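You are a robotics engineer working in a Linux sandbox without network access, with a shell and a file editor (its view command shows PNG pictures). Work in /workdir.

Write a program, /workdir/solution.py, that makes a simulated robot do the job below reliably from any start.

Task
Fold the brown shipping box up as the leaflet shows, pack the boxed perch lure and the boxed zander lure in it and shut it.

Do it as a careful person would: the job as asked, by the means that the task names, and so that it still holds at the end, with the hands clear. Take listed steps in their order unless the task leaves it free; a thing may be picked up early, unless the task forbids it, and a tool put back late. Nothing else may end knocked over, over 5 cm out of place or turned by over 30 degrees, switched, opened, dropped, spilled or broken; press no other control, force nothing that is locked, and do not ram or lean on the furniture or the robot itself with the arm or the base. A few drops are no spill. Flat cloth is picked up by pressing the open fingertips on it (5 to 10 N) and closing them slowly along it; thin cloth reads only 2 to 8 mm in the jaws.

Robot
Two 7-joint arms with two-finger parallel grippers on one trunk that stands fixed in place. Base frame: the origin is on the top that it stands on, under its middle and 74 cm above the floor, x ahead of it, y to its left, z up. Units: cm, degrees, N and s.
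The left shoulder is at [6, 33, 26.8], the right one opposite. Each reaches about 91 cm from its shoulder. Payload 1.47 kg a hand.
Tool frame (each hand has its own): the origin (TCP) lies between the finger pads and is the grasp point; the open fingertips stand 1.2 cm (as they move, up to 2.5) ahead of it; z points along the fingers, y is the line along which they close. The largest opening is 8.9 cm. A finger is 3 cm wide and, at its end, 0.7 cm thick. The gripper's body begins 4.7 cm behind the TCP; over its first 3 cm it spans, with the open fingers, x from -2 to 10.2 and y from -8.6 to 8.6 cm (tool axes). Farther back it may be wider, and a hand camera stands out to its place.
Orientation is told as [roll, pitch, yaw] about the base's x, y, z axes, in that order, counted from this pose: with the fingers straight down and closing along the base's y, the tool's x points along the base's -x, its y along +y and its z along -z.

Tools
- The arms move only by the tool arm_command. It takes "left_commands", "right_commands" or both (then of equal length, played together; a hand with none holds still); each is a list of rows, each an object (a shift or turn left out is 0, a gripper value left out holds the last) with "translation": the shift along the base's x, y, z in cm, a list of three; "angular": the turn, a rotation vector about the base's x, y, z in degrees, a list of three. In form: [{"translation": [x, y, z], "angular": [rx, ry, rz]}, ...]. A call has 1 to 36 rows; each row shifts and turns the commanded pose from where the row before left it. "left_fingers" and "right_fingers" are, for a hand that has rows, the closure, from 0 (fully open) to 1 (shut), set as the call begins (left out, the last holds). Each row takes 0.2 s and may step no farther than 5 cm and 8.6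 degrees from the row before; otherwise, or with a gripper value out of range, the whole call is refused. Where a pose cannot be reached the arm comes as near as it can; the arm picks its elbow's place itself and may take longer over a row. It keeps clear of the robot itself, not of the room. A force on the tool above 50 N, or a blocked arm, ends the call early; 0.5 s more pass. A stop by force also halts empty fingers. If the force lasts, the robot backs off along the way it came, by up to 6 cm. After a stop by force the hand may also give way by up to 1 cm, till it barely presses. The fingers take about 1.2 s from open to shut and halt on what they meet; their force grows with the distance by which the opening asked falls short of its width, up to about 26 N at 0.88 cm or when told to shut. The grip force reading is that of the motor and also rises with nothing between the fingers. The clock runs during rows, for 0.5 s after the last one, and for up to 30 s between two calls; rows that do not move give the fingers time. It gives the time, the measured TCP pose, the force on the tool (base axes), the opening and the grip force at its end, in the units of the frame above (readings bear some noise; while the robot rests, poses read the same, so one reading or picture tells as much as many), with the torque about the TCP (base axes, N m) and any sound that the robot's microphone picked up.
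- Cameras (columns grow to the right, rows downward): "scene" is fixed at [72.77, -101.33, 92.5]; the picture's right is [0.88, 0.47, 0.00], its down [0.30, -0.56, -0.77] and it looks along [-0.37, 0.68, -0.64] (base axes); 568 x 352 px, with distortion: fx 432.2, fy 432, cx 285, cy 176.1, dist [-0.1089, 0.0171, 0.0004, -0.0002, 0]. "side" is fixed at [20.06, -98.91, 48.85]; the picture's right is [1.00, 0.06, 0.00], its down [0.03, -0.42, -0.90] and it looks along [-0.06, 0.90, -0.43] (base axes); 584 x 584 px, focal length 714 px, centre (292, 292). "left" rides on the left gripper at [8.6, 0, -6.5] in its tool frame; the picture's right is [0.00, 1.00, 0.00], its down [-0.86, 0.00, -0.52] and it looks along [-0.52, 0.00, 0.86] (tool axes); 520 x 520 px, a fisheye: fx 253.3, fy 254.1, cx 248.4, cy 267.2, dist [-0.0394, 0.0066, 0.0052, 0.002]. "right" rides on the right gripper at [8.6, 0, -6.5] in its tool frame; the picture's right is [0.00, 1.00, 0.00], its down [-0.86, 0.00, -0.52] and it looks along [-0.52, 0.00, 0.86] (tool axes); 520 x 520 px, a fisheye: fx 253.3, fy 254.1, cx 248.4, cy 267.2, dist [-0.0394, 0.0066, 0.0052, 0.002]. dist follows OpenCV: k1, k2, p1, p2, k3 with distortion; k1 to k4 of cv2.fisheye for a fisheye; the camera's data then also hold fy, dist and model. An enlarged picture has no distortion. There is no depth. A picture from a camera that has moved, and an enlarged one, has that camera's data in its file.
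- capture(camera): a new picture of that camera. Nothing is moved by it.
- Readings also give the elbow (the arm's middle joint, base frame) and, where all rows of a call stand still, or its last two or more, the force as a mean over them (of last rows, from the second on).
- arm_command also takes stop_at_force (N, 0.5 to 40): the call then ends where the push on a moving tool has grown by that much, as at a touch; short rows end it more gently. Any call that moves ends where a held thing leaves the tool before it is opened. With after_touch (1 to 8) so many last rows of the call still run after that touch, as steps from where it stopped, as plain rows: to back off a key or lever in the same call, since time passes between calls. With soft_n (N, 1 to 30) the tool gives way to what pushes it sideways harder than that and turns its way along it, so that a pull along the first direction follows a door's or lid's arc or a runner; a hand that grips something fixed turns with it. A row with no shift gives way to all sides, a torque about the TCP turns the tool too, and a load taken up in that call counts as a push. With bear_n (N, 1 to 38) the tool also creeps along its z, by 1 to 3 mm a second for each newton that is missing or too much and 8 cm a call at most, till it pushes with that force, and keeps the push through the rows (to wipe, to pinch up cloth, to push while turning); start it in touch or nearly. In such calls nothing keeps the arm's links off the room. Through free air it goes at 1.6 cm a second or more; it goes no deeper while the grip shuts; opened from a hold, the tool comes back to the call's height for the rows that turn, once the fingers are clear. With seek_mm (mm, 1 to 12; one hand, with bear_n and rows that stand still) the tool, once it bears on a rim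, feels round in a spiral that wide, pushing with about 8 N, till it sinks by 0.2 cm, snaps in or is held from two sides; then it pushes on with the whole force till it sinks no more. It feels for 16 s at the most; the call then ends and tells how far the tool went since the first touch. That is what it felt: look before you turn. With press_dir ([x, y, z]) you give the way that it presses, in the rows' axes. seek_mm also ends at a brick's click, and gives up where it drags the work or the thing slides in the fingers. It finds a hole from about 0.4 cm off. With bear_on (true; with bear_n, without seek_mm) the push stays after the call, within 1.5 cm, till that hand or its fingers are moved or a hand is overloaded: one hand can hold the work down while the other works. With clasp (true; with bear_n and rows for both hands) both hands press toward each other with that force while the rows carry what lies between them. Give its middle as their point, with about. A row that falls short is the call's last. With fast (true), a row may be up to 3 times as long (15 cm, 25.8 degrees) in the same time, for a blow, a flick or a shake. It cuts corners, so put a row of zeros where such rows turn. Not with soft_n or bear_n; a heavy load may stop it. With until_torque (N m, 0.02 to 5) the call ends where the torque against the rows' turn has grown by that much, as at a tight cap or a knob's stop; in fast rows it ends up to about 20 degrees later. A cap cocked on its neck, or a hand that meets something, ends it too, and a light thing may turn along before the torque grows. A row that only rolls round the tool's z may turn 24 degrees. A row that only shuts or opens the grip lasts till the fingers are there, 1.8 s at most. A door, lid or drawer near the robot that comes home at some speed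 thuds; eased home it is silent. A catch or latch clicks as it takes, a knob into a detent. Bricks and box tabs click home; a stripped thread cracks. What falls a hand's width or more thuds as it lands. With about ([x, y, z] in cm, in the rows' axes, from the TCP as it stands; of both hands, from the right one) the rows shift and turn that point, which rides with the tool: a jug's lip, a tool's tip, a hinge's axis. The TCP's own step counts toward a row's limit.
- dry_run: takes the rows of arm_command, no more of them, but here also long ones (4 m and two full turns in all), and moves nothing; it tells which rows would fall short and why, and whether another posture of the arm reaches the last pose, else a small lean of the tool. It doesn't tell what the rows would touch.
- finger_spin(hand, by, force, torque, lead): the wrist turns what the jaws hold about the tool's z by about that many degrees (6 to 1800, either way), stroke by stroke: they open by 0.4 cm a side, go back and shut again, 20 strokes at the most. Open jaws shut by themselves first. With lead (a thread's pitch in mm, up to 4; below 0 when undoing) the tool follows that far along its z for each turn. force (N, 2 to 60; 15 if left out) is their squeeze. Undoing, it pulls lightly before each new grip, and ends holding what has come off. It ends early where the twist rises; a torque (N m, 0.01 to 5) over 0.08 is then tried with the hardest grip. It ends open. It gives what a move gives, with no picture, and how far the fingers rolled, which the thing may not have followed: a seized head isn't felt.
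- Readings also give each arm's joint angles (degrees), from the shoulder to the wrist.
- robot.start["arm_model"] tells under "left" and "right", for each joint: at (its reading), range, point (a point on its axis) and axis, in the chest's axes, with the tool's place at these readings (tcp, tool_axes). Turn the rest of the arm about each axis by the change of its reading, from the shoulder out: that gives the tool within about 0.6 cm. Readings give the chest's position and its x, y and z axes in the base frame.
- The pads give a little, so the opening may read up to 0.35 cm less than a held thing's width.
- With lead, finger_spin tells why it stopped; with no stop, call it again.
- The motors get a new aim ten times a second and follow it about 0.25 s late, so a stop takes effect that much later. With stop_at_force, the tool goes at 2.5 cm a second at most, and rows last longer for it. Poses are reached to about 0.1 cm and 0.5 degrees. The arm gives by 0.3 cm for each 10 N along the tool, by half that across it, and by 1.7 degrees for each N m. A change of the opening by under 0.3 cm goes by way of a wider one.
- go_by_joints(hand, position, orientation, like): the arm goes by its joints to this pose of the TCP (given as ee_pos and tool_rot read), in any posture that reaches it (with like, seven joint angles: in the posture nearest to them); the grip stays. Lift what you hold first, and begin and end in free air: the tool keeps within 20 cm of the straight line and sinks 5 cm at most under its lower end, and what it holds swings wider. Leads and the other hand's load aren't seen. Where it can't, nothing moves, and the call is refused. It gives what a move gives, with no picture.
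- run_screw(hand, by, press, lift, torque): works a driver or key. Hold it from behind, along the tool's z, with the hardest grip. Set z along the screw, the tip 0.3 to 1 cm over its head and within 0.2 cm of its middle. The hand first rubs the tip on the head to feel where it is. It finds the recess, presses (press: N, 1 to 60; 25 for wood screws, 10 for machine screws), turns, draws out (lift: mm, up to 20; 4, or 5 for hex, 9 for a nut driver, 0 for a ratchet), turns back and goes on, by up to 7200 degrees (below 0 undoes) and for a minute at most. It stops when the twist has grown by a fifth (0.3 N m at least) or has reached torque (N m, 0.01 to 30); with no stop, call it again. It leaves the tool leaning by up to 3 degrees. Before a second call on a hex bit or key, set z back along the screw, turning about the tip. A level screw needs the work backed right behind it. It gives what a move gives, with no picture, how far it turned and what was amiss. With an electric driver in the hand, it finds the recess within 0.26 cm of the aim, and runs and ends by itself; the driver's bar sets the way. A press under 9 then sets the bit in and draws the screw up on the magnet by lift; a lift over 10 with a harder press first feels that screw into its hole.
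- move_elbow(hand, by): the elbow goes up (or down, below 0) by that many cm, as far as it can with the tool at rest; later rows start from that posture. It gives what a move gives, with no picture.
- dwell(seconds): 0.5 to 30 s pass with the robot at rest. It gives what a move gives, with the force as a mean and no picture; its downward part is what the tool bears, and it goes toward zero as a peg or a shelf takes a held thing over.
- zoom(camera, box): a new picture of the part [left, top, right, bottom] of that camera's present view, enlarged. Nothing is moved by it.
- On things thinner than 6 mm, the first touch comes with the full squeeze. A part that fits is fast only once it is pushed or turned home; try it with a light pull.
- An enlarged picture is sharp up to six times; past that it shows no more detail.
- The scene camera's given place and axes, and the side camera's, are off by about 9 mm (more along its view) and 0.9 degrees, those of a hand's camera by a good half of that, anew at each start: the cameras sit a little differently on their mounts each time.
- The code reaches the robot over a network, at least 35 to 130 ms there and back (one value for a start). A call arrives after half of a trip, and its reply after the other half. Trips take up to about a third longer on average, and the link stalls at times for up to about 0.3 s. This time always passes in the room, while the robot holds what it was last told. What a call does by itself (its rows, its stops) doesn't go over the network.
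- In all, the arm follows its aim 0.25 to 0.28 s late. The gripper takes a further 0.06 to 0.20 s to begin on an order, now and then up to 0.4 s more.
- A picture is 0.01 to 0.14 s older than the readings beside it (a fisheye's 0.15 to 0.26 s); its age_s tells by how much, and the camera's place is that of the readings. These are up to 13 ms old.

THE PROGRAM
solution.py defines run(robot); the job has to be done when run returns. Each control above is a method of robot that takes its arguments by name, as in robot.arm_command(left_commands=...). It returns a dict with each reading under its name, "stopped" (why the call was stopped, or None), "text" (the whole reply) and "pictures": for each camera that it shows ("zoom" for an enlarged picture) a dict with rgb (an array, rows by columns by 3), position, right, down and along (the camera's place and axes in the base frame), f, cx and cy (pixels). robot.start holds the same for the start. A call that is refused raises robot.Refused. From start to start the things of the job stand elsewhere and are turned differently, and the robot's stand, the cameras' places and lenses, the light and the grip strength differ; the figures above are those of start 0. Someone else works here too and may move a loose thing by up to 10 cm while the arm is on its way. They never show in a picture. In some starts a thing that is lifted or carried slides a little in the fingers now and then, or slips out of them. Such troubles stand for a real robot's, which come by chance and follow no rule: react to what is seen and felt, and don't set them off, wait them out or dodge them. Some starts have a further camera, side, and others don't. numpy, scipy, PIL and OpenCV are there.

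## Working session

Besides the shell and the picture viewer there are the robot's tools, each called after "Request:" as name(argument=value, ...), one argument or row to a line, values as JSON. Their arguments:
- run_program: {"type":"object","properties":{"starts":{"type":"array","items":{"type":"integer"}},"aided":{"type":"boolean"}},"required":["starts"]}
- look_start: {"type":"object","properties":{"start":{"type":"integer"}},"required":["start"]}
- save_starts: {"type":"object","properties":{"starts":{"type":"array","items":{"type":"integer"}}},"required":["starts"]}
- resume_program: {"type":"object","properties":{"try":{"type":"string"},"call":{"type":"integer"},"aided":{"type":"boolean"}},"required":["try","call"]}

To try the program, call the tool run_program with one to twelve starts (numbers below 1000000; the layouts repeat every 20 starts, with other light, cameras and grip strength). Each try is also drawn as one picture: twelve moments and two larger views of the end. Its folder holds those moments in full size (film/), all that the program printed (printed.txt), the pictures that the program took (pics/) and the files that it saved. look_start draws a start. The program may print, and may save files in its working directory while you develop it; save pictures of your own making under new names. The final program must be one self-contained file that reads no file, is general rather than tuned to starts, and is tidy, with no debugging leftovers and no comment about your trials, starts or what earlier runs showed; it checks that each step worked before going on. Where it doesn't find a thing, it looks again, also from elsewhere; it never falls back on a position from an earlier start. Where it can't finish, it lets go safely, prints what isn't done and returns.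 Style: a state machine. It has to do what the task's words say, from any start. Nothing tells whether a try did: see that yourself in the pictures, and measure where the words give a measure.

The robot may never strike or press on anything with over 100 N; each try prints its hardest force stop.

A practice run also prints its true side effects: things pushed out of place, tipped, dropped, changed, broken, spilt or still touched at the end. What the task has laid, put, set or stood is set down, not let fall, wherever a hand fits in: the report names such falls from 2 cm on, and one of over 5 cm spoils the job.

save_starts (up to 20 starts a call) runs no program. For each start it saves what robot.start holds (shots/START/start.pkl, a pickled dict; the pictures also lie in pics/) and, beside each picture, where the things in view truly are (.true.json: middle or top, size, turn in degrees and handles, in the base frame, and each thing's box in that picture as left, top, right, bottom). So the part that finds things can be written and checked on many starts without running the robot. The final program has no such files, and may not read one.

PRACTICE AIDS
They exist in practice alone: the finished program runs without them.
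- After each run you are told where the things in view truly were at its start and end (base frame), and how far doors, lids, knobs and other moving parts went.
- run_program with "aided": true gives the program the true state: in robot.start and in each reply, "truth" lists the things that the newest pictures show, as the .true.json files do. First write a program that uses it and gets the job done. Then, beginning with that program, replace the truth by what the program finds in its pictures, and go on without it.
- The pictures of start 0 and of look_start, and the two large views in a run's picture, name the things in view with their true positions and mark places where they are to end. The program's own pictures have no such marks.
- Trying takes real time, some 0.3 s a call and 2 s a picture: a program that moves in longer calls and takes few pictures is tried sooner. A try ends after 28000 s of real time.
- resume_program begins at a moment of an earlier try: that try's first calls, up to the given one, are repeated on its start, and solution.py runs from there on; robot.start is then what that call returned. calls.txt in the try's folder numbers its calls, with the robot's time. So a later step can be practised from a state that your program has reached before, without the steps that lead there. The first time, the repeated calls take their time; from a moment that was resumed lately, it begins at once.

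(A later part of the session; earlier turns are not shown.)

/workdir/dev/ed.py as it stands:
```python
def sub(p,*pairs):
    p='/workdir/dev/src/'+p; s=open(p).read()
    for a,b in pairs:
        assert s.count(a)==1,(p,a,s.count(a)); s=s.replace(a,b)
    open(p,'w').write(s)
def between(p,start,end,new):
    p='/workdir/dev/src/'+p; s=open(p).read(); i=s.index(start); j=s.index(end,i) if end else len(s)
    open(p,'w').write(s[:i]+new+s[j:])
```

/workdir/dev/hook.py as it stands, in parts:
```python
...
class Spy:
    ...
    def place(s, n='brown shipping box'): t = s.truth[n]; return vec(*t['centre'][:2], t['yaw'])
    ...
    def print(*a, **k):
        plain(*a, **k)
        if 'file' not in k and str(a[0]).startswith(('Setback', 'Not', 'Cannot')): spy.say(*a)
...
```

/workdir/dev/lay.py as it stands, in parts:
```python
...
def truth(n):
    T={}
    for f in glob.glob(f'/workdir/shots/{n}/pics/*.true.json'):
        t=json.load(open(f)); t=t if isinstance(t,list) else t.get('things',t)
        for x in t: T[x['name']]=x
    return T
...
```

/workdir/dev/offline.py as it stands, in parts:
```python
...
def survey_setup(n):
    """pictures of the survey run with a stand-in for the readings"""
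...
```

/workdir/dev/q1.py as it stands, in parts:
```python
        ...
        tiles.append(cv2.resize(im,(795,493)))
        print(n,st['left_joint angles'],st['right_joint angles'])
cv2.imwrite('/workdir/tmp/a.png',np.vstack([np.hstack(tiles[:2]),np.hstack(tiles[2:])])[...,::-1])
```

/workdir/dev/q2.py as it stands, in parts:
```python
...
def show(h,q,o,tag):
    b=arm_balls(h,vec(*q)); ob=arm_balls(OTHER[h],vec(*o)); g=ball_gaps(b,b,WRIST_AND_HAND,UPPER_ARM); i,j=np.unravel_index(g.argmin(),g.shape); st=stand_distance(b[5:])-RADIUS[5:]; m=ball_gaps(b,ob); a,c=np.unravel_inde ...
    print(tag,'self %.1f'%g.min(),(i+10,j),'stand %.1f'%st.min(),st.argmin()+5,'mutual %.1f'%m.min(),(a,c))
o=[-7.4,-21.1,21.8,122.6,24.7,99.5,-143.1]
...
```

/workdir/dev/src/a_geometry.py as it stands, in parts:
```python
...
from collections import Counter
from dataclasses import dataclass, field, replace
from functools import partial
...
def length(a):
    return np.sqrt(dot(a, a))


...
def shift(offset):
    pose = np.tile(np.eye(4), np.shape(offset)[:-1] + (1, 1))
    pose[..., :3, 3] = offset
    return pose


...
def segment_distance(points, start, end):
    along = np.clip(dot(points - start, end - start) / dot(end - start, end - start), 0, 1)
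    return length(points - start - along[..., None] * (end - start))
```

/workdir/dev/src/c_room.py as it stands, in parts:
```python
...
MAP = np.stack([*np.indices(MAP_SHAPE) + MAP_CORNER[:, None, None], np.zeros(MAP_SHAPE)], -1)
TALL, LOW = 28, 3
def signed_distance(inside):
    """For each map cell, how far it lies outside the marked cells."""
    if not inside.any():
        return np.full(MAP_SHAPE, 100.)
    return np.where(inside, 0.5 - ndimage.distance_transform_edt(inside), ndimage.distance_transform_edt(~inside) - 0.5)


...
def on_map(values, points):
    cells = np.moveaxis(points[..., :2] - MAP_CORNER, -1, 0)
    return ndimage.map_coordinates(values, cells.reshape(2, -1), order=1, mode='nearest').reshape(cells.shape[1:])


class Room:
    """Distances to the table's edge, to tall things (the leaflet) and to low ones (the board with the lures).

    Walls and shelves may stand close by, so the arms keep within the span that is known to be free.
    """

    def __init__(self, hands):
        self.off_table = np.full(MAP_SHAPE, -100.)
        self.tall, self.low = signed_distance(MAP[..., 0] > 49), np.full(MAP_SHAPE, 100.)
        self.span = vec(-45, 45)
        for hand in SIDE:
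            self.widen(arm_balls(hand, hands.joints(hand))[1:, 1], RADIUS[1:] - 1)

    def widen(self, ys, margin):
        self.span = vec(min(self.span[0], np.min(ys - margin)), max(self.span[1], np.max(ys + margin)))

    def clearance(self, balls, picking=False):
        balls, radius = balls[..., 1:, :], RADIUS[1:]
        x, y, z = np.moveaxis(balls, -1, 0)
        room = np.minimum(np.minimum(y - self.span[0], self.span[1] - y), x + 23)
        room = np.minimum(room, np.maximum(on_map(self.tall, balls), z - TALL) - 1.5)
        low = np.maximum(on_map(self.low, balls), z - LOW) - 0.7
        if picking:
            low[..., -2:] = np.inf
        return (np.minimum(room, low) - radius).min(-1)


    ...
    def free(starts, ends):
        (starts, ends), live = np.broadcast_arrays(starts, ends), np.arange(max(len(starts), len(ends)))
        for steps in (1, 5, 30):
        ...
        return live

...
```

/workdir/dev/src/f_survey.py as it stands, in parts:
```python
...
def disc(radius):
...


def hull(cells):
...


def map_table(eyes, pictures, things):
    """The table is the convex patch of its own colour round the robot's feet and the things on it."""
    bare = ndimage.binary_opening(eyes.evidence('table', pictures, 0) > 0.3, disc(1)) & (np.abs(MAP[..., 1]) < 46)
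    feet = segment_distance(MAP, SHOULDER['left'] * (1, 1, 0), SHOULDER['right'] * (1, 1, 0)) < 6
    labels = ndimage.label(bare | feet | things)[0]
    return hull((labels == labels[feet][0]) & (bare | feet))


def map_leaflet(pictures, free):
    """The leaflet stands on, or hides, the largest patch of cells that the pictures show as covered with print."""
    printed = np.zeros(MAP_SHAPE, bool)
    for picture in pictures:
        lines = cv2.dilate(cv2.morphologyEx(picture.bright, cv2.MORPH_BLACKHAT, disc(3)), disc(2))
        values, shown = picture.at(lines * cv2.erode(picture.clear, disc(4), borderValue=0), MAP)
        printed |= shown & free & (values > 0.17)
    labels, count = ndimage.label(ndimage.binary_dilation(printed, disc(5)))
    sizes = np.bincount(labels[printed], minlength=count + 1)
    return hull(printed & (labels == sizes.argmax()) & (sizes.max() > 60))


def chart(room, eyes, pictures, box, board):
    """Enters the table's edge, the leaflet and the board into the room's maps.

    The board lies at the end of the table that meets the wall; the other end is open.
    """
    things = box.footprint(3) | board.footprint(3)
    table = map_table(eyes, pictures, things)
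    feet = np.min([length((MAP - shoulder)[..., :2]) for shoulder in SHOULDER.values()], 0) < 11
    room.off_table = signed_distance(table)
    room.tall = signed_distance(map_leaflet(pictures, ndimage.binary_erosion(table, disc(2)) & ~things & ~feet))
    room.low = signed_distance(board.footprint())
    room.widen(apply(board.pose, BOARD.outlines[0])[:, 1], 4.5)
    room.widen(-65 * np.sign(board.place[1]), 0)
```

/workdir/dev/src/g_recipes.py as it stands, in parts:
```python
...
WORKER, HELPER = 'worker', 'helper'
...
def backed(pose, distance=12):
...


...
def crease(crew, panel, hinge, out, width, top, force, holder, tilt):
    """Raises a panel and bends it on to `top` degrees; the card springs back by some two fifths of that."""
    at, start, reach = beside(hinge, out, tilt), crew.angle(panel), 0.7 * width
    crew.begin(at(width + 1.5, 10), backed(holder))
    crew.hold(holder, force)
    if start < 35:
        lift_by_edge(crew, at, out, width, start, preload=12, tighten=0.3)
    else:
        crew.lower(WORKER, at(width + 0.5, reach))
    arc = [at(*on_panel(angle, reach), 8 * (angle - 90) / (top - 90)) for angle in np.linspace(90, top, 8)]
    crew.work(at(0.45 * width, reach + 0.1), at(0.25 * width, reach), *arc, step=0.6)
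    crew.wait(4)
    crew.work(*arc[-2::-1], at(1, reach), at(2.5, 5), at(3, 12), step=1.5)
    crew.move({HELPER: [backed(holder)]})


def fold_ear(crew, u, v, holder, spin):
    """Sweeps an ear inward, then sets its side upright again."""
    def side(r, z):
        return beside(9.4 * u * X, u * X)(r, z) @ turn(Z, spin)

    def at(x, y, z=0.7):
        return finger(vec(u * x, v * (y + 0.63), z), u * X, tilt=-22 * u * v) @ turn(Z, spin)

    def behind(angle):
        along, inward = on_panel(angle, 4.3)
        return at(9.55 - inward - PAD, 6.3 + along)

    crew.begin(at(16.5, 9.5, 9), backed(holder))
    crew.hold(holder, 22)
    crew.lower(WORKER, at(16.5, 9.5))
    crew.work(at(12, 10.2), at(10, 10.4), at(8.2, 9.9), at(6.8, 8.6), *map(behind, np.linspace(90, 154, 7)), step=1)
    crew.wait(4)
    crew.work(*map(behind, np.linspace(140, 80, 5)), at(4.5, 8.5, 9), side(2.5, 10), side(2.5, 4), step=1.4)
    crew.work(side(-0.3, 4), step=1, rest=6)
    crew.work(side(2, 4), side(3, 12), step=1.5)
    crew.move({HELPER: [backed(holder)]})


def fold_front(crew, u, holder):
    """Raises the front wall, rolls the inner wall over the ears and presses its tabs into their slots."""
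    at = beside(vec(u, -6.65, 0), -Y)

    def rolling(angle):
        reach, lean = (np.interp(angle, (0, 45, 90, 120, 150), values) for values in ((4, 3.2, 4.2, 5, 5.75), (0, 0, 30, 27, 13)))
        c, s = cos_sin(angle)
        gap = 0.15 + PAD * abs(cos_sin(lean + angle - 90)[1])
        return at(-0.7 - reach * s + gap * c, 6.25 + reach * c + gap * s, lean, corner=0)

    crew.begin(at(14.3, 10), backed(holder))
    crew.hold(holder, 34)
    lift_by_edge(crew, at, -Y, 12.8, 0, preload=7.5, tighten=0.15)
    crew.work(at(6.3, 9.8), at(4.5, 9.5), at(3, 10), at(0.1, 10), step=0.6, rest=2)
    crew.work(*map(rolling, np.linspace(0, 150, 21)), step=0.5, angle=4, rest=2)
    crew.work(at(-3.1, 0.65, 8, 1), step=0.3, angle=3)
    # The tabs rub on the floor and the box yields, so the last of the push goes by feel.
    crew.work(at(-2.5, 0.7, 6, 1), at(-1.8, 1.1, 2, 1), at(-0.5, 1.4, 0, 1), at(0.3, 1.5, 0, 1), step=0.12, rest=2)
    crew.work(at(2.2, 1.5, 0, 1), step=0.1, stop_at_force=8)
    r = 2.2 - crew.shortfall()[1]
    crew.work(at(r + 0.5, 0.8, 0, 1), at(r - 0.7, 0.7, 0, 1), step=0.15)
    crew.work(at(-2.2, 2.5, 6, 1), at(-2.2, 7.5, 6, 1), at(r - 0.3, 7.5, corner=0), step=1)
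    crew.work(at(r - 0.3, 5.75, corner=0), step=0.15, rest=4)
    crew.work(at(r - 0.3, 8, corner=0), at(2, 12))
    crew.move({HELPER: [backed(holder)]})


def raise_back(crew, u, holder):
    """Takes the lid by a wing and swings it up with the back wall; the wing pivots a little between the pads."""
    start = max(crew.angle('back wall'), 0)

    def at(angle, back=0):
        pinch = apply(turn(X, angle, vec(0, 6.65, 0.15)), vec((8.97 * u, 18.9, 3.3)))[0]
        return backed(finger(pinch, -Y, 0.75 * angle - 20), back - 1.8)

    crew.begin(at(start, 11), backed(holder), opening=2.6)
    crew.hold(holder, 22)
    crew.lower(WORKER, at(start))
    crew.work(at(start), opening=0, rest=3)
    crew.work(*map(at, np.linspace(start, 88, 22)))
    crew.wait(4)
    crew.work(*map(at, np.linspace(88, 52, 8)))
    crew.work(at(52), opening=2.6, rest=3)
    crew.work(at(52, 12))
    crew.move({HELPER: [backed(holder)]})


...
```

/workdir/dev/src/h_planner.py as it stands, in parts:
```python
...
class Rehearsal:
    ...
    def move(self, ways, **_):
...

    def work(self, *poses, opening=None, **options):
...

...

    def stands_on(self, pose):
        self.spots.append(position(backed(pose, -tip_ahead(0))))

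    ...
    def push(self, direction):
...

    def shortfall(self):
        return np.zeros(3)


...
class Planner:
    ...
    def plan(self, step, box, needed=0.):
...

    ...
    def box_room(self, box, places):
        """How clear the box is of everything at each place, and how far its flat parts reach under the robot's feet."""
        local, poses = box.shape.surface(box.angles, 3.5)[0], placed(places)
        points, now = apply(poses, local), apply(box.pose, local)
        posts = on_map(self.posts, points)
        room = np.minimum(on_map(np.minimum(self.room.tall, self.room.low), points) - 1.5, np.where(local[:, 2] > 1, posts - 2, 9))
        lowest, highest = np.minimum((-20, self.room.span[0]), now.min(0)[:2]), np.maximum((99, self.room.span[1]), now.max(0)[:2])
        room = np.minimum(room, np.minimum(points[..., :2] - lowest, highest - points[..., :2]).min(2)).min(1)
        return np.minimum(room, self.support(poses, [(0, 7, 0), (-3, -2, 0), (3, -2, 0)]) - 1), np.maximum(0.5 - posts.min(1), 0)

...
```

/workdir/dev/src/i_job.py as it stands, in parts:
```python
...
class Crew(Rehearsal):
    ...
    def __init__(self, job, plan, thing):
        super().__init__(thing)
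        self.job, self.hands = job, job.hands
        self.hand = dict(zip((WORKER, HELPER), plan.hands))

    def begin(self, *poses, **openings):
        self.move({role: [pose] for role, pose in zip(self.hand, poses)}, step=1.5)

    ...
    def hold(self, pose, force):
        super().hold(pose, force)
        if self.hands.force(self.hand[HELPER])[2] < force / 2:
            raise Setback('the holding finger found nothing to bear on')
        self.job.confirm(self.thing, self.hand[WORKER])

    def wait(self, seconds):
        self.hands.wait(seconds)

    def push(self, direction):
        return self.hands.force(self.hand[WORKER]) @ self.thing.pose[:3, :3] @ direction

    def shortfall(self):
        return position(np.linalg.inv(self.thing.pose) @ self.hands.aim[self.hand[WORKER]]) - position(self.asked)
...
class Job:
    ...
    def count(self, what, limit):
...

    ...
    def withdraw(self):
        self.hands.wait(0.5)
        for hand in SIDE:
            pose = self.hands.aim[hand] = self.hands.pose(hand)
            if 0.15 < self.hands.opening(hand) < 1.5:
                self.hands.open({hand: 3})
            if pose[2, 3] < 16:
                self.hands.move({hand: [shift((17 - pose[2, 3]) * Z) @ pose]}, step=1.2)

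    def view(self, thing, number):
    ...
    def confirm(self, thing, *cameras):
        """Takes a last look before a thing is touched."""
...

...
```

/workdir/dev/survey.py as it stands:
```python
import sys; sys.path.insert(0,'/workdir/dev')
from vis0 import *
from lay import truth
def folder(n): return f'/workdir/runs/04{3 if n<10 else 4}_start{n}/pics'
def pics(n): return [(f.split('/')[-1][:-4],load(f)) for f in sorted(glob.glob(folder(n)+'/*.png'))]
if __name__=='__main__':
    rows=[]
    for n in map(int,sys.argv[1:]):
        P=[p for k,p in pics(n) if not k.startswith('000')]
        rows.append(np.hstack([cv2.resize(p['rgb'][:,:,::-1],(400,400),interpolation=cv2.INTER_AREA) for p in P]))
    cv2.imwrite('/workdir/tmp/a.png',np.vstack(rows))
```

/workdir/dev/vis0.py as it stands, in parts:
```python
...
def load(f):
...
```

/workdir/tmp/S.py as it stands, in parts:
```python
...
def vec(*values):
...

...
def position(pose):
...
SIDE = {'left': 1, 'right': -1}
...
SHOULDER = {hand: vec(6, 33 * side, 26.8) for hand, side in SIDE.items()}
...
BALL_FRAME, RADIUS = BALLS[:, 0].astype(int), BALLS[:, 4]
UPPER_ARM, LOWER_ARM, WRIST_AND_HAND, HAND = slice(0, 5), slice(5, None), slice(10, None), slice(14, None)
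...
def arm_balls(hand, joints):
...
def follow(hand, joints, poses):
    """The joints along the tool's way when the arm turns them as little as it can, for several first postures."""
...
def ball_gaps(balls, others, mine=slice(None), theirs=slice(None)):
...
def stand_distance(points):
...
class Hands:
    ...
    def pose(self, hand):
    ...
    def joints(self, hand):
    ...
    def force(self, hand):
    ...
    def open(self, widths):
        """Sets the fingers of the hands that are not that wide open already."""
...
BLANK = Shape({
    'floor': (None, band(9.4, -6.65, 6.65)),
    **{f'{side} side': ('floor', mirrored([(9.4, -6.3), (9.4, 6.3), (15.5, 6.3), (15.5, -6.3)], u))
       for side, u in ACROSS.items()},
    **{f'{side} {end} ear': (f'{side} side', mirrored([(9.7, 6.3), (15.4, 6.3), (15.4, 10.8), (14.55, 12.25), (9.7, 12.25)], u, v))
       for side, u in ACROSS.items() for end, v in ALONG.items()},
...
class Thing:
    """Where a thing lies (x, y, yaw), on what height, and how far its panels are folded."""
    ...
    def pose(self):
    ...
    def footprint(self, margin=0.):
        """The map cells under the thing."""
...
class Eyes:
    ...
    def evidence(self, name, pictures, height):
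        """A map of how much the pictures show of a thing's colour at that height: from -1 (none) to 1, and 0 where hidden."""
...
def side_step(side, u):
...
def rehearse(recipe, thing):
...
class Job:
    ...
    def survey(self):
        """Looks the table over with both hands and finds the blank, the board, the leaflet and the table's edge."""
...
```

View /workdir/tmp/a.png

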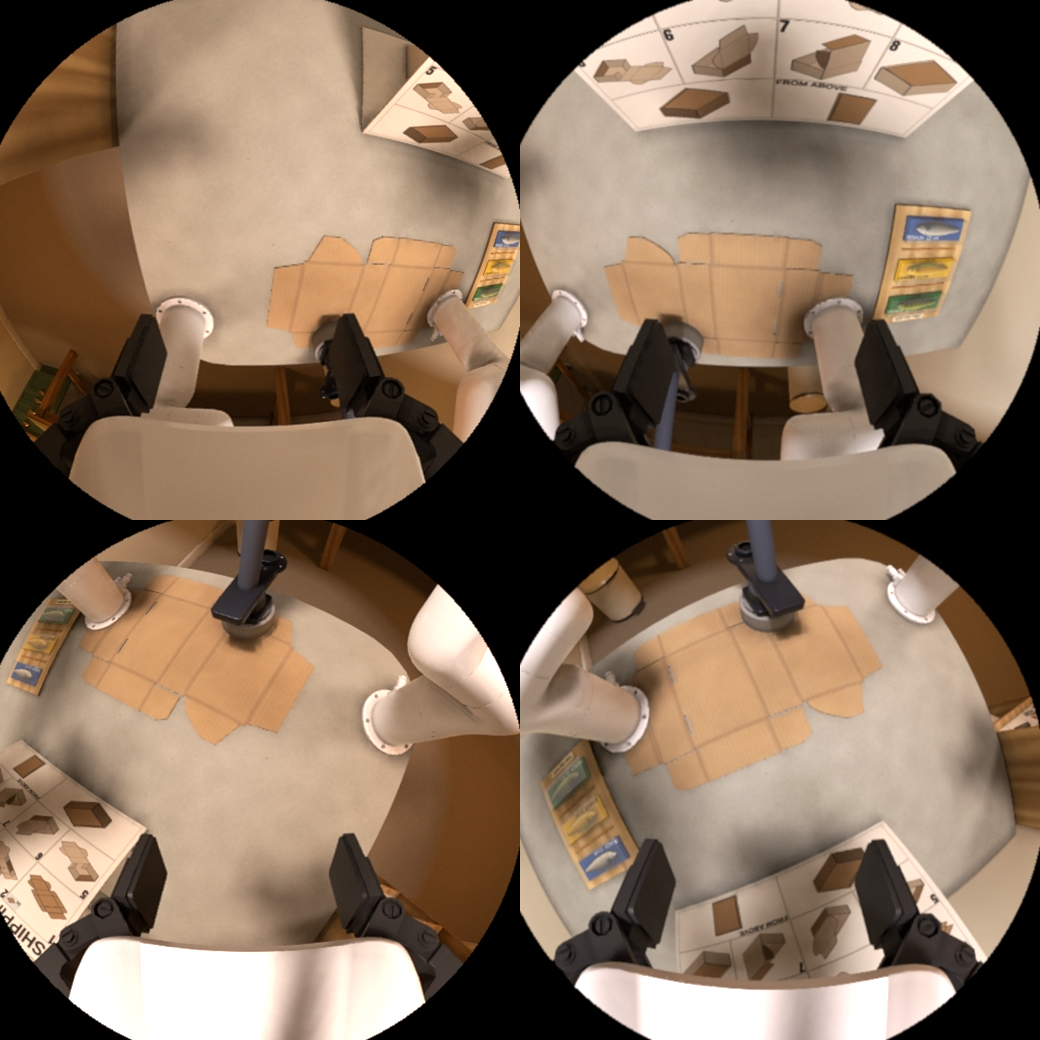

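```bash
cd /workdir
cat dev/v5.py; cat dev/dry.py; cat dev/fake.py
```

```text
from offline import *
ims=[]
for n in map(int,sys.argv[1:]):
    hands,room,eyes,P=survey_setup(n); T=survey.truth(n); tb=true_box(T)
    t0=time.time()
    box=eyes.search(Thing('box',BLANK),P)
    box=eyes.fit(box,P,learn=True,reaches=(.7,.4,.4,.3))
    board=eyes.search(Thing('box',BOARD),P,~box.footprint(1))
    t=T['order board']; e=board.place-vec(*t['centre'][:2],t['yaw']); e[2]=wrap(2*e[2])/2
    d=box.place-tb; d[2]=wrap(d[2])
    print(n,np.round(d,2),np.round(eyes.quality(box,P),2),np.round(e,2),np.round(eyes.quality(board,P),2),f'{time.time()-t0:.1f}s')
    things=box.footprint(3)|board.footprint(3)
    table=map_table(eyes,P,things); ev=eyes.evidence('box',P,0); other=board.footprint()
    tall=map_leaflet(P,ndimage.binary_erosion(table,disc(2))&~things)
    pickle.dump(dict(table=table,tall=tall,low=other,box=box.place,board=board.place),open(f'/workdir/tmp/room{n}.pkl','wb'))
    im=np.stack([(ev+1)*60+30]*3,-1); im[table,1]+=70; im[other,0]+=100; im[tall,2]+=120
    if 'shipping box leaflet' in T:
        t=T['shipping box leaflet']; q=apply(placed(vec(*t['centre'][:2],t['yaw'])),vec(*[(x,y,0) for x,y in band(21,-9.65,9.65)]))[:,:2]-MAP_CORNER
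        im=np.clip(im,0,255).astype('u1'); cv2.polylines(im,[np.round(q[:,::-1]).astype(np.int32)],True,(255,255,255))
    im=cv2.resize(np.clip(im,0,255).astype('u1')[::-1,::-1],None,fx=2,fy=2,interpolation=cv2.INTER_NEAREST); cv2.putText(im,str(n),(5,20),0,.7,(255,255,255),2); ims.append(im)
while len(ims)%4: ims.append(ims[0]*0)
cv2.imwrite('/workdir/tmp/a.png',np.vstack([np.hstack(ims[i:i+4]) for i in range(0,len(ims),4)]))
"""kinematic dry run of the whole job with oracle eyes"""
import os; os.environ['OMP_NUM_THREADS']=os.environ['OPENBLAS_NUM_THREADS']='1'
from offline import *
np.set_printoptions(precision=1,suppress=True,linewidth=160)
class Kin:
    class Refused(Exception): pass
    def __init__(s,n):
        s.start=pickle.load(open(f'/workdir/shots/{n}/start.pkl','rb')); s.q={h:vec(*s.start[h+'_joint angles']) for h in SIDE}
        s.cmd={h:tool_pose(h,s.q[h]) for h in SIDE}; s.o={h:8.9 for h in SIDE}; s.f={h:0 for h in SIDE}; s.t=0; s.job=None; s.worst={}; s.start=s.reply(); s.calls=0
    def reply(s,text=''):
        r={'stopped':None,'text':text,'clock':s.t}
        for h in SIDE:
            r[h+'_ee_pos']=position(s.cmd[h]); r[h+'_tool_rot']=Rotation.from_matrix((s.cmd[h]@FINGERS_DOWN)[:3,:3]).as_euler('xyz',degrees=True)
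            r[h+'_joint angles']=s.q[h]; r[h+'_opening']=s.o[h]; r[h+'_force']=[0,0,s.f[h]]
        return r
    def watch(s,together):
        b={h:arm_balls(h,s.q[h]) for h in SIDE}
        v={'mutual':mutual_room(b['left'],b['right'],together)}
        for k,f in(('own',lambda h:own_room(b[h])),('room',lambda h:s.job.room.clearance(b[h],True)),('joint',lambda h:joint_room(s.q[h]))): v[k]=min(f(h) for h in SIDE)
        for k in v:
            if s.t>15 and v[k]<s.worst.get(k,(9,))[0]: s.worst[k]=(round(float(v[k]),1),s.job.step.name if s.job.step else '-',together)
    def arm_command(s,**k):
        rows={h:k[h+'_commands'] for h in SIDE if h+'_commands' in k}; s.calls+=1
        for h in rows:
            s.f[h]=k.get('bear_n',0)
            if h+'_fingers' in k:
                w=8.9*(1-k[h+'_fingers']); s.o[h]=4.7 if w==0 and abs(s.o[h]-6.8)<.01 else w
        n=len(next(iter(rows.values()))); assert 0<n<=36
        for i in range(n):
            for h in rows:
                t,a=vec(*rows[h][i]['translation']),vec(*rows[h][i].get('angular',[0,0,0])); assert length(t)<=5 and length(a)<=8.6
                if length(t)+length(a)==0: continue
                s.cmd[h]=moved(s.cmd[h],t,a); q=follow(h,s.q[h][None],[s.cmd[h]])[0,0]
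                if q[0]==180 or joint_room(q)<-1.5: print('   SHORT',h,s.q[h],q,t,a,i,n); s.cmd[h]=tool_pose(h,s.q[h]); return s.reply('out of reach')
                s.q[h]=q
            s.t+=max(.2,length(t)/2.5 if 'stop_at_force' in k else 0)
            if i%3==0: s.watch(True)
        s.t+=.7; return s.reply()
    def go_by_joints(s,hand,position,orientation,like):
        pose=shift(vec(*position)); pose[:3,:3]=Rotation.from_euler('xyz',orientation,degrees=True).as_matrix(); s.cmd[hand]=pose@FINGERS_DOWN; s.calls+=1
        q=follow(hand,vec(*like)[None],[s.cmd[hand]])[0,0]; s.t+=1+abs(q-s.q[hand]).max()/60
        for s.q[hand] in np.linspace(s.q[hand],q,12): s.watch(False)
        s.f[hand]=0; return s.reply()
    def dry_run(s,**k): return {'text':''}
    def dwell(s,seconds): s.t+=seconds; s.calls+=1; return s.reply()
def dry(n):
    R=Kin(n); job=R.job=Job(R); M=pickle.load(open(f'/workdir/tmp/room{n}.pkl','rb')); T=survey.truth(n); e=job.eyes; pics=[0]
    def look(*c): R.t+=.5; pics[0]+=len(c) or 2; return []
    def search(thing,P,allowed=True):
        if thing.shape is CARD: t=T[f'boxed {thing.name} lure']; return thing.changed(vec(*t['centre'][:2],t['yaw']))
        if thing.shape is BOARD: t=T['order board']; return thing.changed(vec(*t['centre'][:2],t['yaw']))
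        return thing.changed(M['box'])
    def chart(room,eyes,P,box,board):
        room.off_table=signed_distance(M['table']); room.tall=signed_distance(M['tall']); room.low=signed_distance(board.footprint()); room.widen(apply(board.pose,BOARD.outlines[0])[:,1],4.5); room.widen(-65*np.sign(board.place[1]),0)
    e.look=look; e.search=search; e.learn_table_colour=lambda P:0; e.fit=e.measure=lambda t,*a,**k:t; e.quality=lambda *a:(1,100); S.chart=chart
    play=job.play; t0=time.process_time(); log=[]
    def logged(plan,thing):
        if plan: 
            f=getattr(plan.recipe,'func',plan.recipe).__name__
            log.append((f"{f.split('_')[0].upper()}" if f in('slide_box','drag_blank') else ''.join(w[0] for w in job.step.name.split()[2:]) if f!='pick_case' else 'pick')+':'+plan.hands[0][0]+'!'*int(sum(j[5]<0 for j in plan.joints)))
        play(plan,thing)
    job.play=logged; rel=job.relocate
    def relocate():
        r=rel(); log[-1]+=str(tuple(np.round(wrap(job.box.place)).astype(int).tolist())).replace(' ',''); return r
    job.relocate=relocate
    S.print=lambda *a:None if str(a[0]).startswith('Done') else log.append('<<'+str(a[0])+'>>')
    job.run()
    print(n,f'cpu {time.process_time()-t0:.0f}s robot {R.t:.0f}s calls {R.calls} pics {pics[0]}',' '.join(log),'\n    ',{k:v for k,v in R.worst.items() if v[0]<-.3},flush=True)
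    return job
if __name__=='__main__':
    for n in map(int,sys.argv[1:]): dry(n)
import pickle,numpy as np
class Fake:
    dry=1
    class Refused(Exception): pass
    def __init__(s,n,S):
        s.start=pickle.load(open(f'/workdir/shots/{n}/start.pkl','rb')); s.r=dict(s.start); s.n=0
    def go_by_joints(s,hand,position,orientation,like):
        s.r=dict(s.r); s.r.update({hand+'_ee_pos':position,hand+'_tool_rot':orientation,hand+'_joint angles':like,'stopped':None}); s.n+=1; return s.r
    def capture(s,camera): return s.r
```

```bash
cd /workdir; cat > dev/r3.py <<'E'
from offline import *
ims=[]
for n in range(20):
    hands,room,eyes,P=survey_setup(n); T=survey.truth(n); M=pickle.load(open(f'/workdir/tmp/room{n}.pkl','rb'))
    ev=eyes.evidence('table',P,0)
    im=np.stack([(ev+1)*80+30]*3,-1); im[M['table'],1]+=50; im[M['low'],0]+=100; im[M['tall'],2]+=120
    im=cv2.resize(np.clip(im,0,255).astype('u1')[::-1,::-1],None,fx=2,fy=2,interpolation=cv2.INTER_NEAREST); cv2.putText(im,str(n),(5,20),0,.7,(255,255,255),2); ims.append(im)
    print(n,[(k,np.round(t['centre']).tolist()) for k,t in T.items() if 'brown' not in k and 'boxed' not in k])
cv2.imwrite('/workdir/tmp/a.png',np.vstack([np.hstack(ims[i:i+4]) for i in range(0,len(ims),4)]))
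E
cd dev; python3 r3.py
```

```text
0 [('order board', [25.0, 29.0, 1.0])]
1 [('order board', [29.0, 22.0, 1.0])]
2 [('order board', [26.0, 31.0, 1.0])]
3 [('order board', [25.0, 29.0, 1.0])]
4 [('order board', [28.0, 22.0, 1.0])]
5 [('shipping box leaflet', [53.0, -20.0, 13.0]), ('order board', [18.0, -51.0, 1.0])]
6 [('order board', [29.0, 29.0, 1.0])]
7 [('order board', [27.0, 26.0, 1.0])]
8 [('order board', [23.0, 39.0, 1.0])]
9 [('order board', [28.0, 24.0, 1.0])]
10 [('order board', [10.0, 54.0, 1.0])]
11 [('order board', [25.0, 33.0, 1.0])]
12 [('order board', [33.0, 27.0, 1.0])]
13 [('order board', [8.0, -52.0, 1.0]), ('shipping box leaflet', [51.0, -25.0, 13.0])]
14 [('order board', [8.0, 50.0, 1.0])]
15 [('order board', [28.0, 49.0, 1.0])]
16 [('shipping box leaflet', [52.0, -14.0, 13.0]), ('order board', [10.0, -62.0, 1.0])]
17 [('order board', [29.0, 46.0, 1.0])]
18 [('order board', [8.0, 57.0, 1.0])]
19 [('order board', [13.0, 50.0, 1.0])]
```

View /workdir/tmp/a.png

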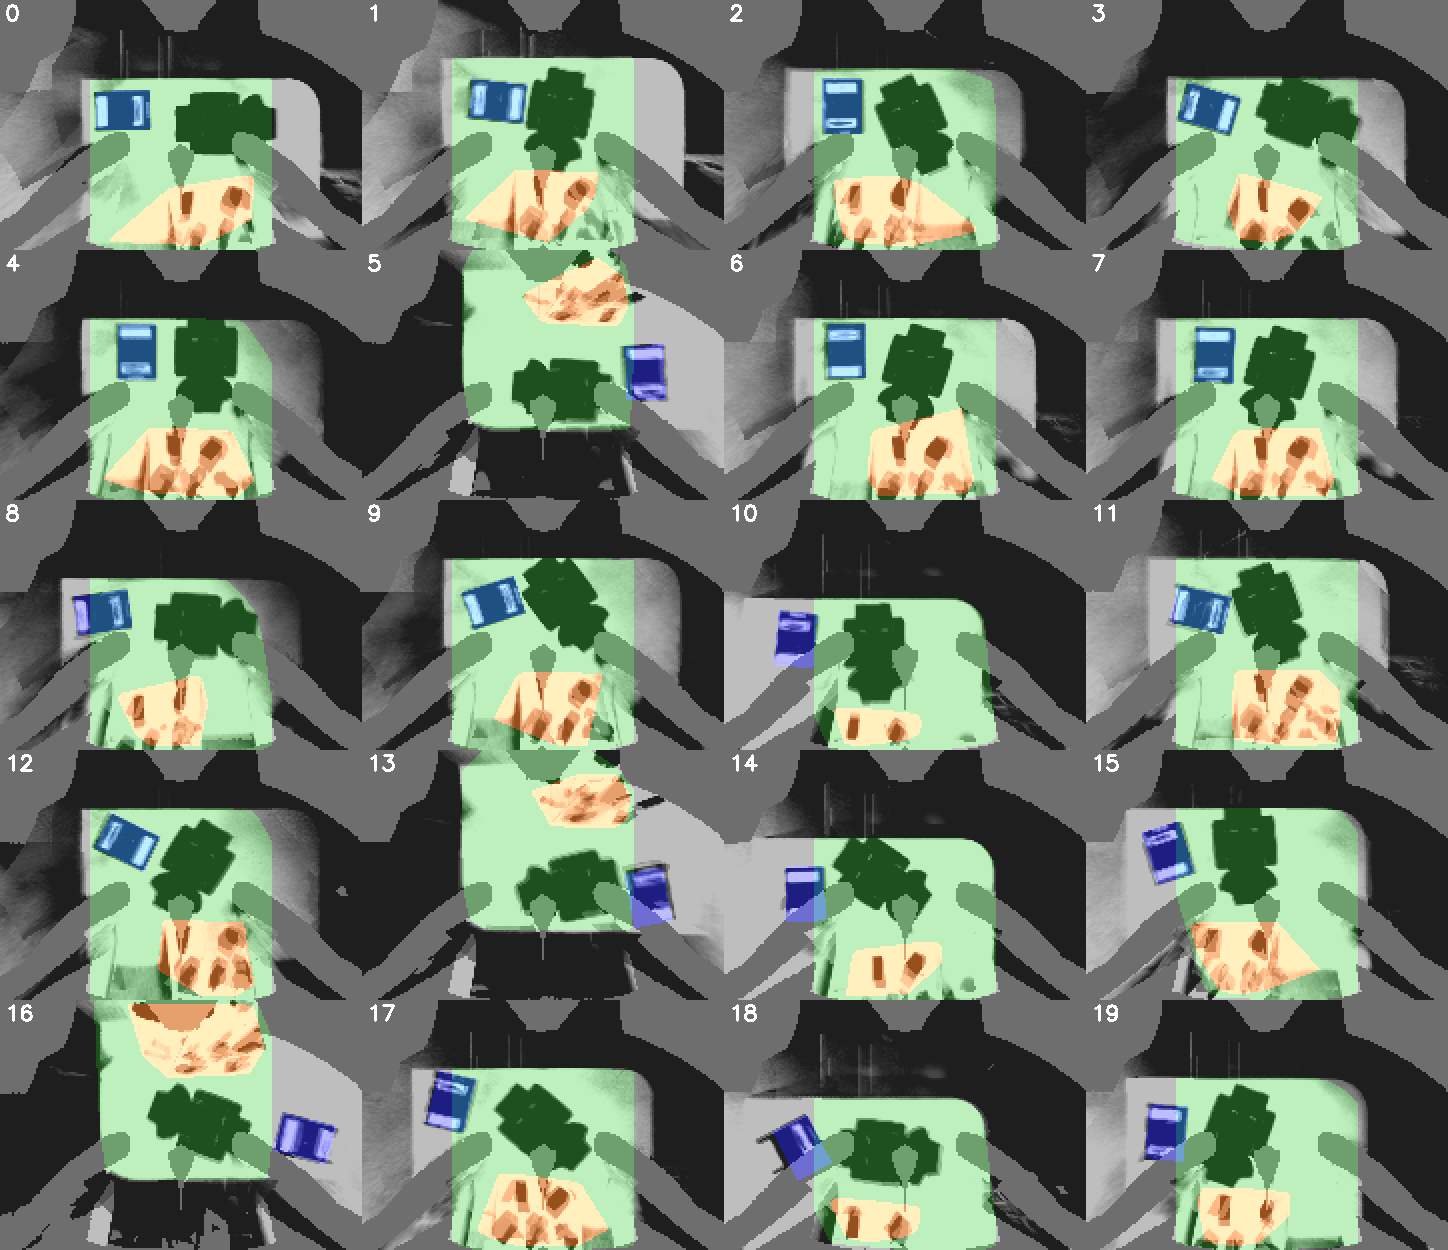

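```bash
cd /workdir/dev; cat > r4.py <<'E'
from offline import *
np.set_printoptions(precision=1, suppress=True, linewidth=200)
for k in (3,4,5):
    L=pickle.load(open(f'../runs/053_start0/look{k:03d}.pkl','rb')); r=L['reading']; print(k,L['call'],r['left_joint angles'],r['right_joint angles'],r['right_elbow'])
L=pickle.load(open(f'../runs/053_start0/look004.pkl','rb')); r=L['reading']
box=Thing('box',BLANK,L['box'][0]); step=side_step('left',-1); reh=rehearse(step.recipes[4],box); ways=(box.pose@reh.moments).swapaxes(0,1)
qr=follow('right',vec(*r['right_joint angles'])[None],ways[0])[0]; ql=vec(*r['left_joint angles']); bl=arm_balls('left',ql)
for p,q in list(zip(reh.moments[:,0],qr))[::2]:
    b=arm_balls('right',q); g=ball_gaps(b,bl); i,j=np.unravel_index(g.argmin(),g.shape); s=ball_gaps(b,b,WRIST_AND_HAND,UPPER_ARM); st=stand_distance(b[LOWER_ARM])-RADIUS[LOWER_ARM]
    print(position(p),q,'mutual %.1f'%g.min(),i,j,'self %.1f'%s.min(),'stand %.1f'%st.min(),st.argmin()+5)
E
python3 r4.py; ls ../runs/053_start0/film
```

```text
3 22 [68.9, -0.8, 9.1, 137.6, 5.9, 29.7, -16.4] [-95.5, -36.8, 92.2, 133.5, -119.5, -64.5, 139.2] [12.9, -15.75, 50.22]
4 27 [70.4, 20.1, 8.1, 134.2, 0.8, 12.3, -13.3] [-95.5, -36.9, 92.2, 133.2, -119.6, -64.7, 139.4] [13.31, -15.78, 50.2]
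5 50 [67.5, 1.6, 11.5, 129.9, 4.3, 34.6, -14.7] [-160.3, 7.8, 172.7, 139.4, -156.8, -51.8, 176.0] [7.33, -33.54, 56.84]
[-18.6   0.6  12.5] [ -95.6  -36.9   92.3  133.3 -119.5  -64.7  139.4] mutual 9.7 1 20 self 12.9 stand 13.0 6
[-18.6   0.6  12.5] [ -95.6  -36.9   92.3  133.3 -119.5  -64.7  139.4] mutual 9.7 1 20 self 12.9 stand 13.0 6
[-18.3   0.6   8.8] [-100.4  -37.5   99.2  136.5 -114.8  -60.1  134.2] mutual 9.4 3 12 self 12.4 stand 13.9 6
[-17.9   0.6   1.6] [-111.5  -41.3  113.9  140.6 -102.2  -53.6  121.8] mutual 8.2 3 12 self 13.2 stand 16.2 6
[-15.6   0.6   5.1] [-101.3  -35.   103.9  144.1 -109.7  -53.   127.7] mutual 7.7 19 16 self 10.7 stand 14.4 6
[-11.1   0.6   6.9] [ -84.2  -28.9   89.3  152.  -115.1  -49.8  131.9] mutual 4.5 19 16 self 7.2 stand 13.3 6
[-7.7  0.6  4.9] [ -91.8  -30.    99.   153.5 -114.9  -51.5  130.4] mutual 2.7 19 16 self 7.2 stand 12.6 19
[-11.1   0.6   6.9] [ -84.3  -27.7   89.6  151.8 -116.   -48.9  132.8] mutual 4.5 19 16 self 7.3 stand 13.8 6
[-13.7   0.6  11. ] [ -82.8  -29.2   85.1  143.6 -122.8  -55.8  140.7] mutual 8.0 19 13 self 9.2 stand 13.2 6
[-14.    0.6  14.5] [ -77.   -30.5   77.4  140.3 -126.8  -61.3  145.4] mutual 8.3 1 20 self 10.2 stand 12.3 6
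[-14.    0.6  14.5] [ -77.   -30.5   77.4  140.3 -126.8  -61.3  145.4] mutual 8.3 1 20 self 10.2 stand 12.3 6
00_0s.png
01_6s.png
02_18s.png
03_33s.png
04_46s.png
05_54s.png
06_65s.png
07_73s.png
08_86s.png
09_91s.png
10_102s.png
11_102s.png
```

View /workdir/runs/053_start0/film.png

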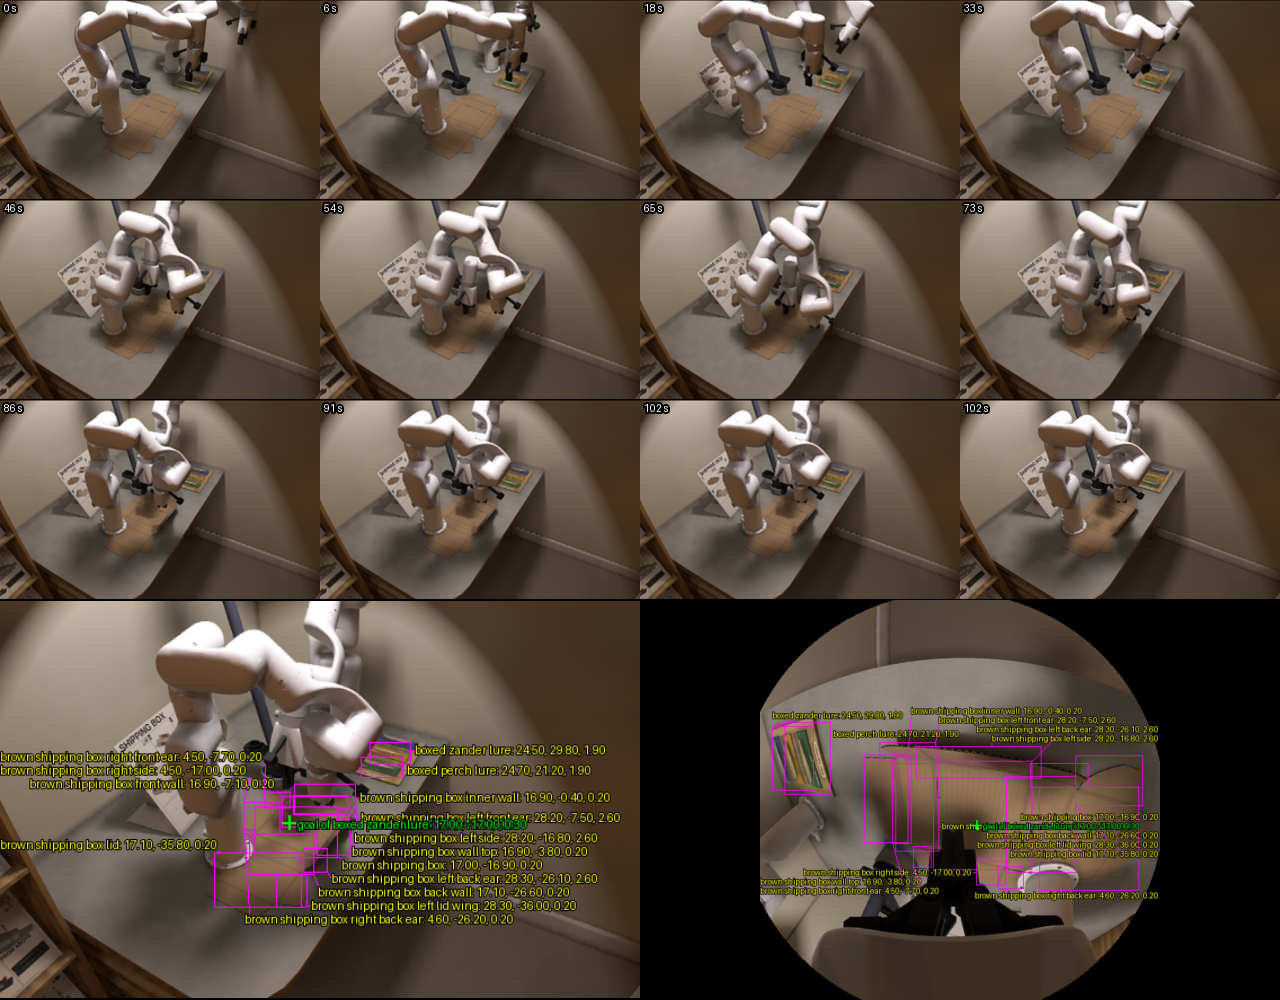

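```bash
cd /workdir/dev; cat ed.py; cat > e1.py <<'E'
from ed import *
sub('c_room.py',
('''    """Distances to the table's edge, to tall things (the leaflet) and to low ones (the board with the lures).

    Walls and shelves may stand close by, so the arms keep within the span that is known to be free.
    """
''','''    """Distances to the table's edge, to walls and shelves, to the tall leaflet and to the low board with the lures."""
'''),
('''        self.span = vec(-45, 45)
        for hand in SIDE:
            self.widen(arm_balls(hand, hands.joints(hand))[1:, 1], RADIUS[1:] - 1)

    def widen(self, ys, margin):
        self.span = vec(min(self.span[0], np.min(ys - margin)), max(self.span[1], np.max(ys + margin)))
''','''        self.span = [max(45, np.max(side * arm_balls(hand, hands.joints(hand))[1:, 1] + RADIUS[1:] - 1)) for hand, side in SIDE.items()]
        self.enclose(*self.span)

    def enclose(self, left, right, furniture=False):
        x, y = MAP[..., 0], MAP[..., 1]
        self.walls = signed_distance((y > left) | (y < -right) | (x < -23) | furniture)
'''),
('''        x, y, z = np.moveaxis(balls, -1, 0)
        room = np.minimum(np.minimum(y - self.span[0], self.span[1] - y), x + 23)
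        room = np.minimum(room, np.maximum(on_map(self.tall, balls), z - TALL) - 1.5)
''','''        z = balls[..., 2]
        room = np.minimum(on_map(self.walls, balls), np.maximum(on_map(self.tall, balls), z - TALL) - 1.5)
'''))
between('f_survey.py','def map_table','def map_leaflet','''def map_table(eyes, pictures, things, walled):
    """The table is the convex patch of its own colour round the robot's feet; the wall at one end looks much like it."""
    bare = ndimage.binary_opening(eyes.evidence('table', pictures, 0) > 0.3, disc(1)) & (walled * MAP[..., 1] < 46)
    feet = segment_distance(MAP, SHOULDER['left'] * (1, 1, 0), SHOULDER['right'] * (1, 1, 0)) < 6
    labels = ndimage.label(bare | feet | things)[0]
    return hull((labels == labels[feet][0]) & (bare | feet))


''')
s=open('src/f_survey.py').read(); s=s[:s.index('def chart')]+'''def chart(room, eyes, pictures, box, board):
    """Enters the table's edge, the leaflet, the board, the wall and the shelves into the room's maps.

    The board lies at the end of the table that meets the wall. At the other end, shelves stand beside its rear half.
    """
    things, walled = box.footprint(3) | board.footprint(3), np.sign(board.place[1])
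    table = map_table(eyes, pictures, things, walled)
    feet = np.min([length((MAP - shoulder)[..., :2]) for shoulder in SHOULDER.values()], 0) < 11
    room.off_table = signed_distance(table)
    middle = ndimage.binary_erosion(table, disc(2)) & (np.abs(MAP[..., 1]) < 44)
    room.tall = signed_distance(map_leaflet(pictures, middle & ~things & ~feet))
    room.low = signed_distance(board.footprint())
    frontward, outward = walled * MAP[..., 0], -walled * MAP[..., 1]
    end = np.median(np.where(table, outward, 0).max(1)[table.any(1)])
    shelves = (outward > end - 2) & (frontward < frontward[table].max() - 41)
    wall = max(room.span[int(walled < 0)], np.max(-outward[room.low < 0]) + 4.5)
    room.enclose(*(wall, 65)[::int(walled)], shelves)
'''
open('src/f_survey.py','w').write(s)
sub('h_planner.py',
('''        lowest, highest = np.minimum((-20, self.room.span[0]), now.min(0)[:2]), np.maximum((99, self.room.span[1]), now.max(0)[:2])
        room = np.minimum(room, np.minimum(points[..., :2] - lowest, highest - points[..., :2]).min(2)).min(1)
''','''        room = np.minimum(room, on_map(self.room.walls, points) - min(on_map(self.room.walls, now).min(), 2)).min(1)
'''))
sub('g_recipes.py',
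('''    crew.work(*arc[-2::-1], at(1, reach), at(2.5, 5), at(3, 12), step=1.5)
    crew.move({HELPER: [backed(holder)]})
''','''    crew.work(*arc[-2::-1], at(1, reach), at(2.5, 5), at(3, 12), step=1.5)
    crew.let_up(holder)
'''),
('''    crew.work(side(2, 4), side(3, 12), step=1.5)
    crew.move({HELPER: [backed(holder)]})
''','''    crew.work(side(2, 4), side(3, 12), step=1.5)
    crew.let_up(holder)
'''),
('''    crew.work(at(52, 12))
    crew.move({HELPER: [backed(holder)]})
''','''    crew.work(at(52, 12))
    crew.let_up(holder)
'''),
('preload=7.5','preload=8.5'))
between('g_recipes.py',"    # The tabs rub on the floor","def raise_back",'''    # The tabs rub on the floor, and the box yields to the push as far as the holding hand does.
    crew.work(at(-2.5, 0.7, 6, 1), at(-1.8, 1.1, 2, 1), at(-0.5, 1.4, 0, 1), at(0.2, 1.5, 0, 1), step=0.12, rest=2)
    for more in (0.05, 0.35, 0.65):
        crew.work(at(more - crew.yielded()[1], 1.6, 0, 1), step=0.1, rest=2)
        r = -crew.yielded()[1]
        crew.work(at(r - 2.1, 1.55, 0, 1), step=0.15, rest=5)
        if not crew.resisted(Y, 1.3):
            break
    crew.work(at(r - 3, 2.5, 6, 1), at(r - 3, 7.5, 6, 1), step=1)
    for along in (0, 4 - u, -4 - u):
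        press = shift(along * X) @ at(r - 0.6, 5.75, corner=0)
        crew.work(backed(press, 1.5), step=1)
        crew.work(press, step=0.15, rest=4)
        crew.work(backed(press, 1.8))
        if crew.clicks() >= 2:
            break
    crew.work(at(2, 12))
    crew.let_up(holder)


''')
sub('h_planner.py',
('''    def stands_on(self, pose):''','''    def let_up(self, pose):
        self.move({HELPER: [backed(pose)]})

    def stands_on(self, pose):'''),
('''    def shortfall(self):
        return np.zeros(3)
''','''    def resisted(self, direction, force):
        return False

    def clicks(self):
        return np.inf

    def shortfall(self):
        return np.zeros(3)

    yielded = shortfall
'''))
sub('i_job.py',
('''        self.hand = dict(zip((WORKER, HELPER), plan.hands))
''','''        self.hand = dict(zip((WORKER, HELPER), plan.hands))
        self.asked = self.held_at = None
        self.hands.heard = ''
'''),
('''        self.job.confirm(self.thing, self.hand[WORKER])

''','''        self.job.confirm(self.thing, self.hand[WORKER])
        self.held_at = position(self.hands.pose(self.hand[HELPER]))

    def let_up(self, pose):
        hand = self.hand[HELPER]
        self.hands.move({hand: [self.hands.aim[hand]]}, rest=4, bear_n=5, press_dir=[0, 0, -1])
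        super().let_up(pose)

'''),
('''    def shortfall(self):''','''    def resisted(self, direction, force):
        return self.push(direction) > force

    def clicks(self):
        return self.hands.heard.count('click')

    def yielded(self):
        """How far the holding hand has given way."""
        return (position(self.hands.pose(self.hand[HELPER])) - self.held_at) @ self.thing.pose[:3, :3]

    def shortfall(self):'''),
('''            if pose[2, 3] < 16:
                self.hands.move({hand: [shift((17 - pose[2, 3]) * Z) @ pose]}, step=1.2)
''','''            for _ in range(8 * (pose[2, 3] < 16)):
                with suppress(OutOfReach):
                    self.hands.move({hand: [shift((17 - pose[2, 3]) * Z) @ pose]}, step=1.2)
                    break
'''))
sub('a_geometry.py',('from dataclasses','from contextlib import suppress\nfrom dataclasses'))
E
python3 e1.py && sed -n 1,30p src/c_room.py >/dev/null
```

```text
def sub(p,*pairs):
    p='/workdir/dev/src/'+p; s=open(p).read()
    for a,b in pairs:
        assert s.count(a)==1,(p,a,s.count(a)); s=s.replace(a,b)
    open(p,'w').write(s)
def between(p,start,end,new):
    p='/workdir/dev/src/'+p; s=open(p).read(); i=s.index(start); j=s.index(end,i) if end else len(s)
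    open(p,'w').write(s[:i]+new+s[j:])
```

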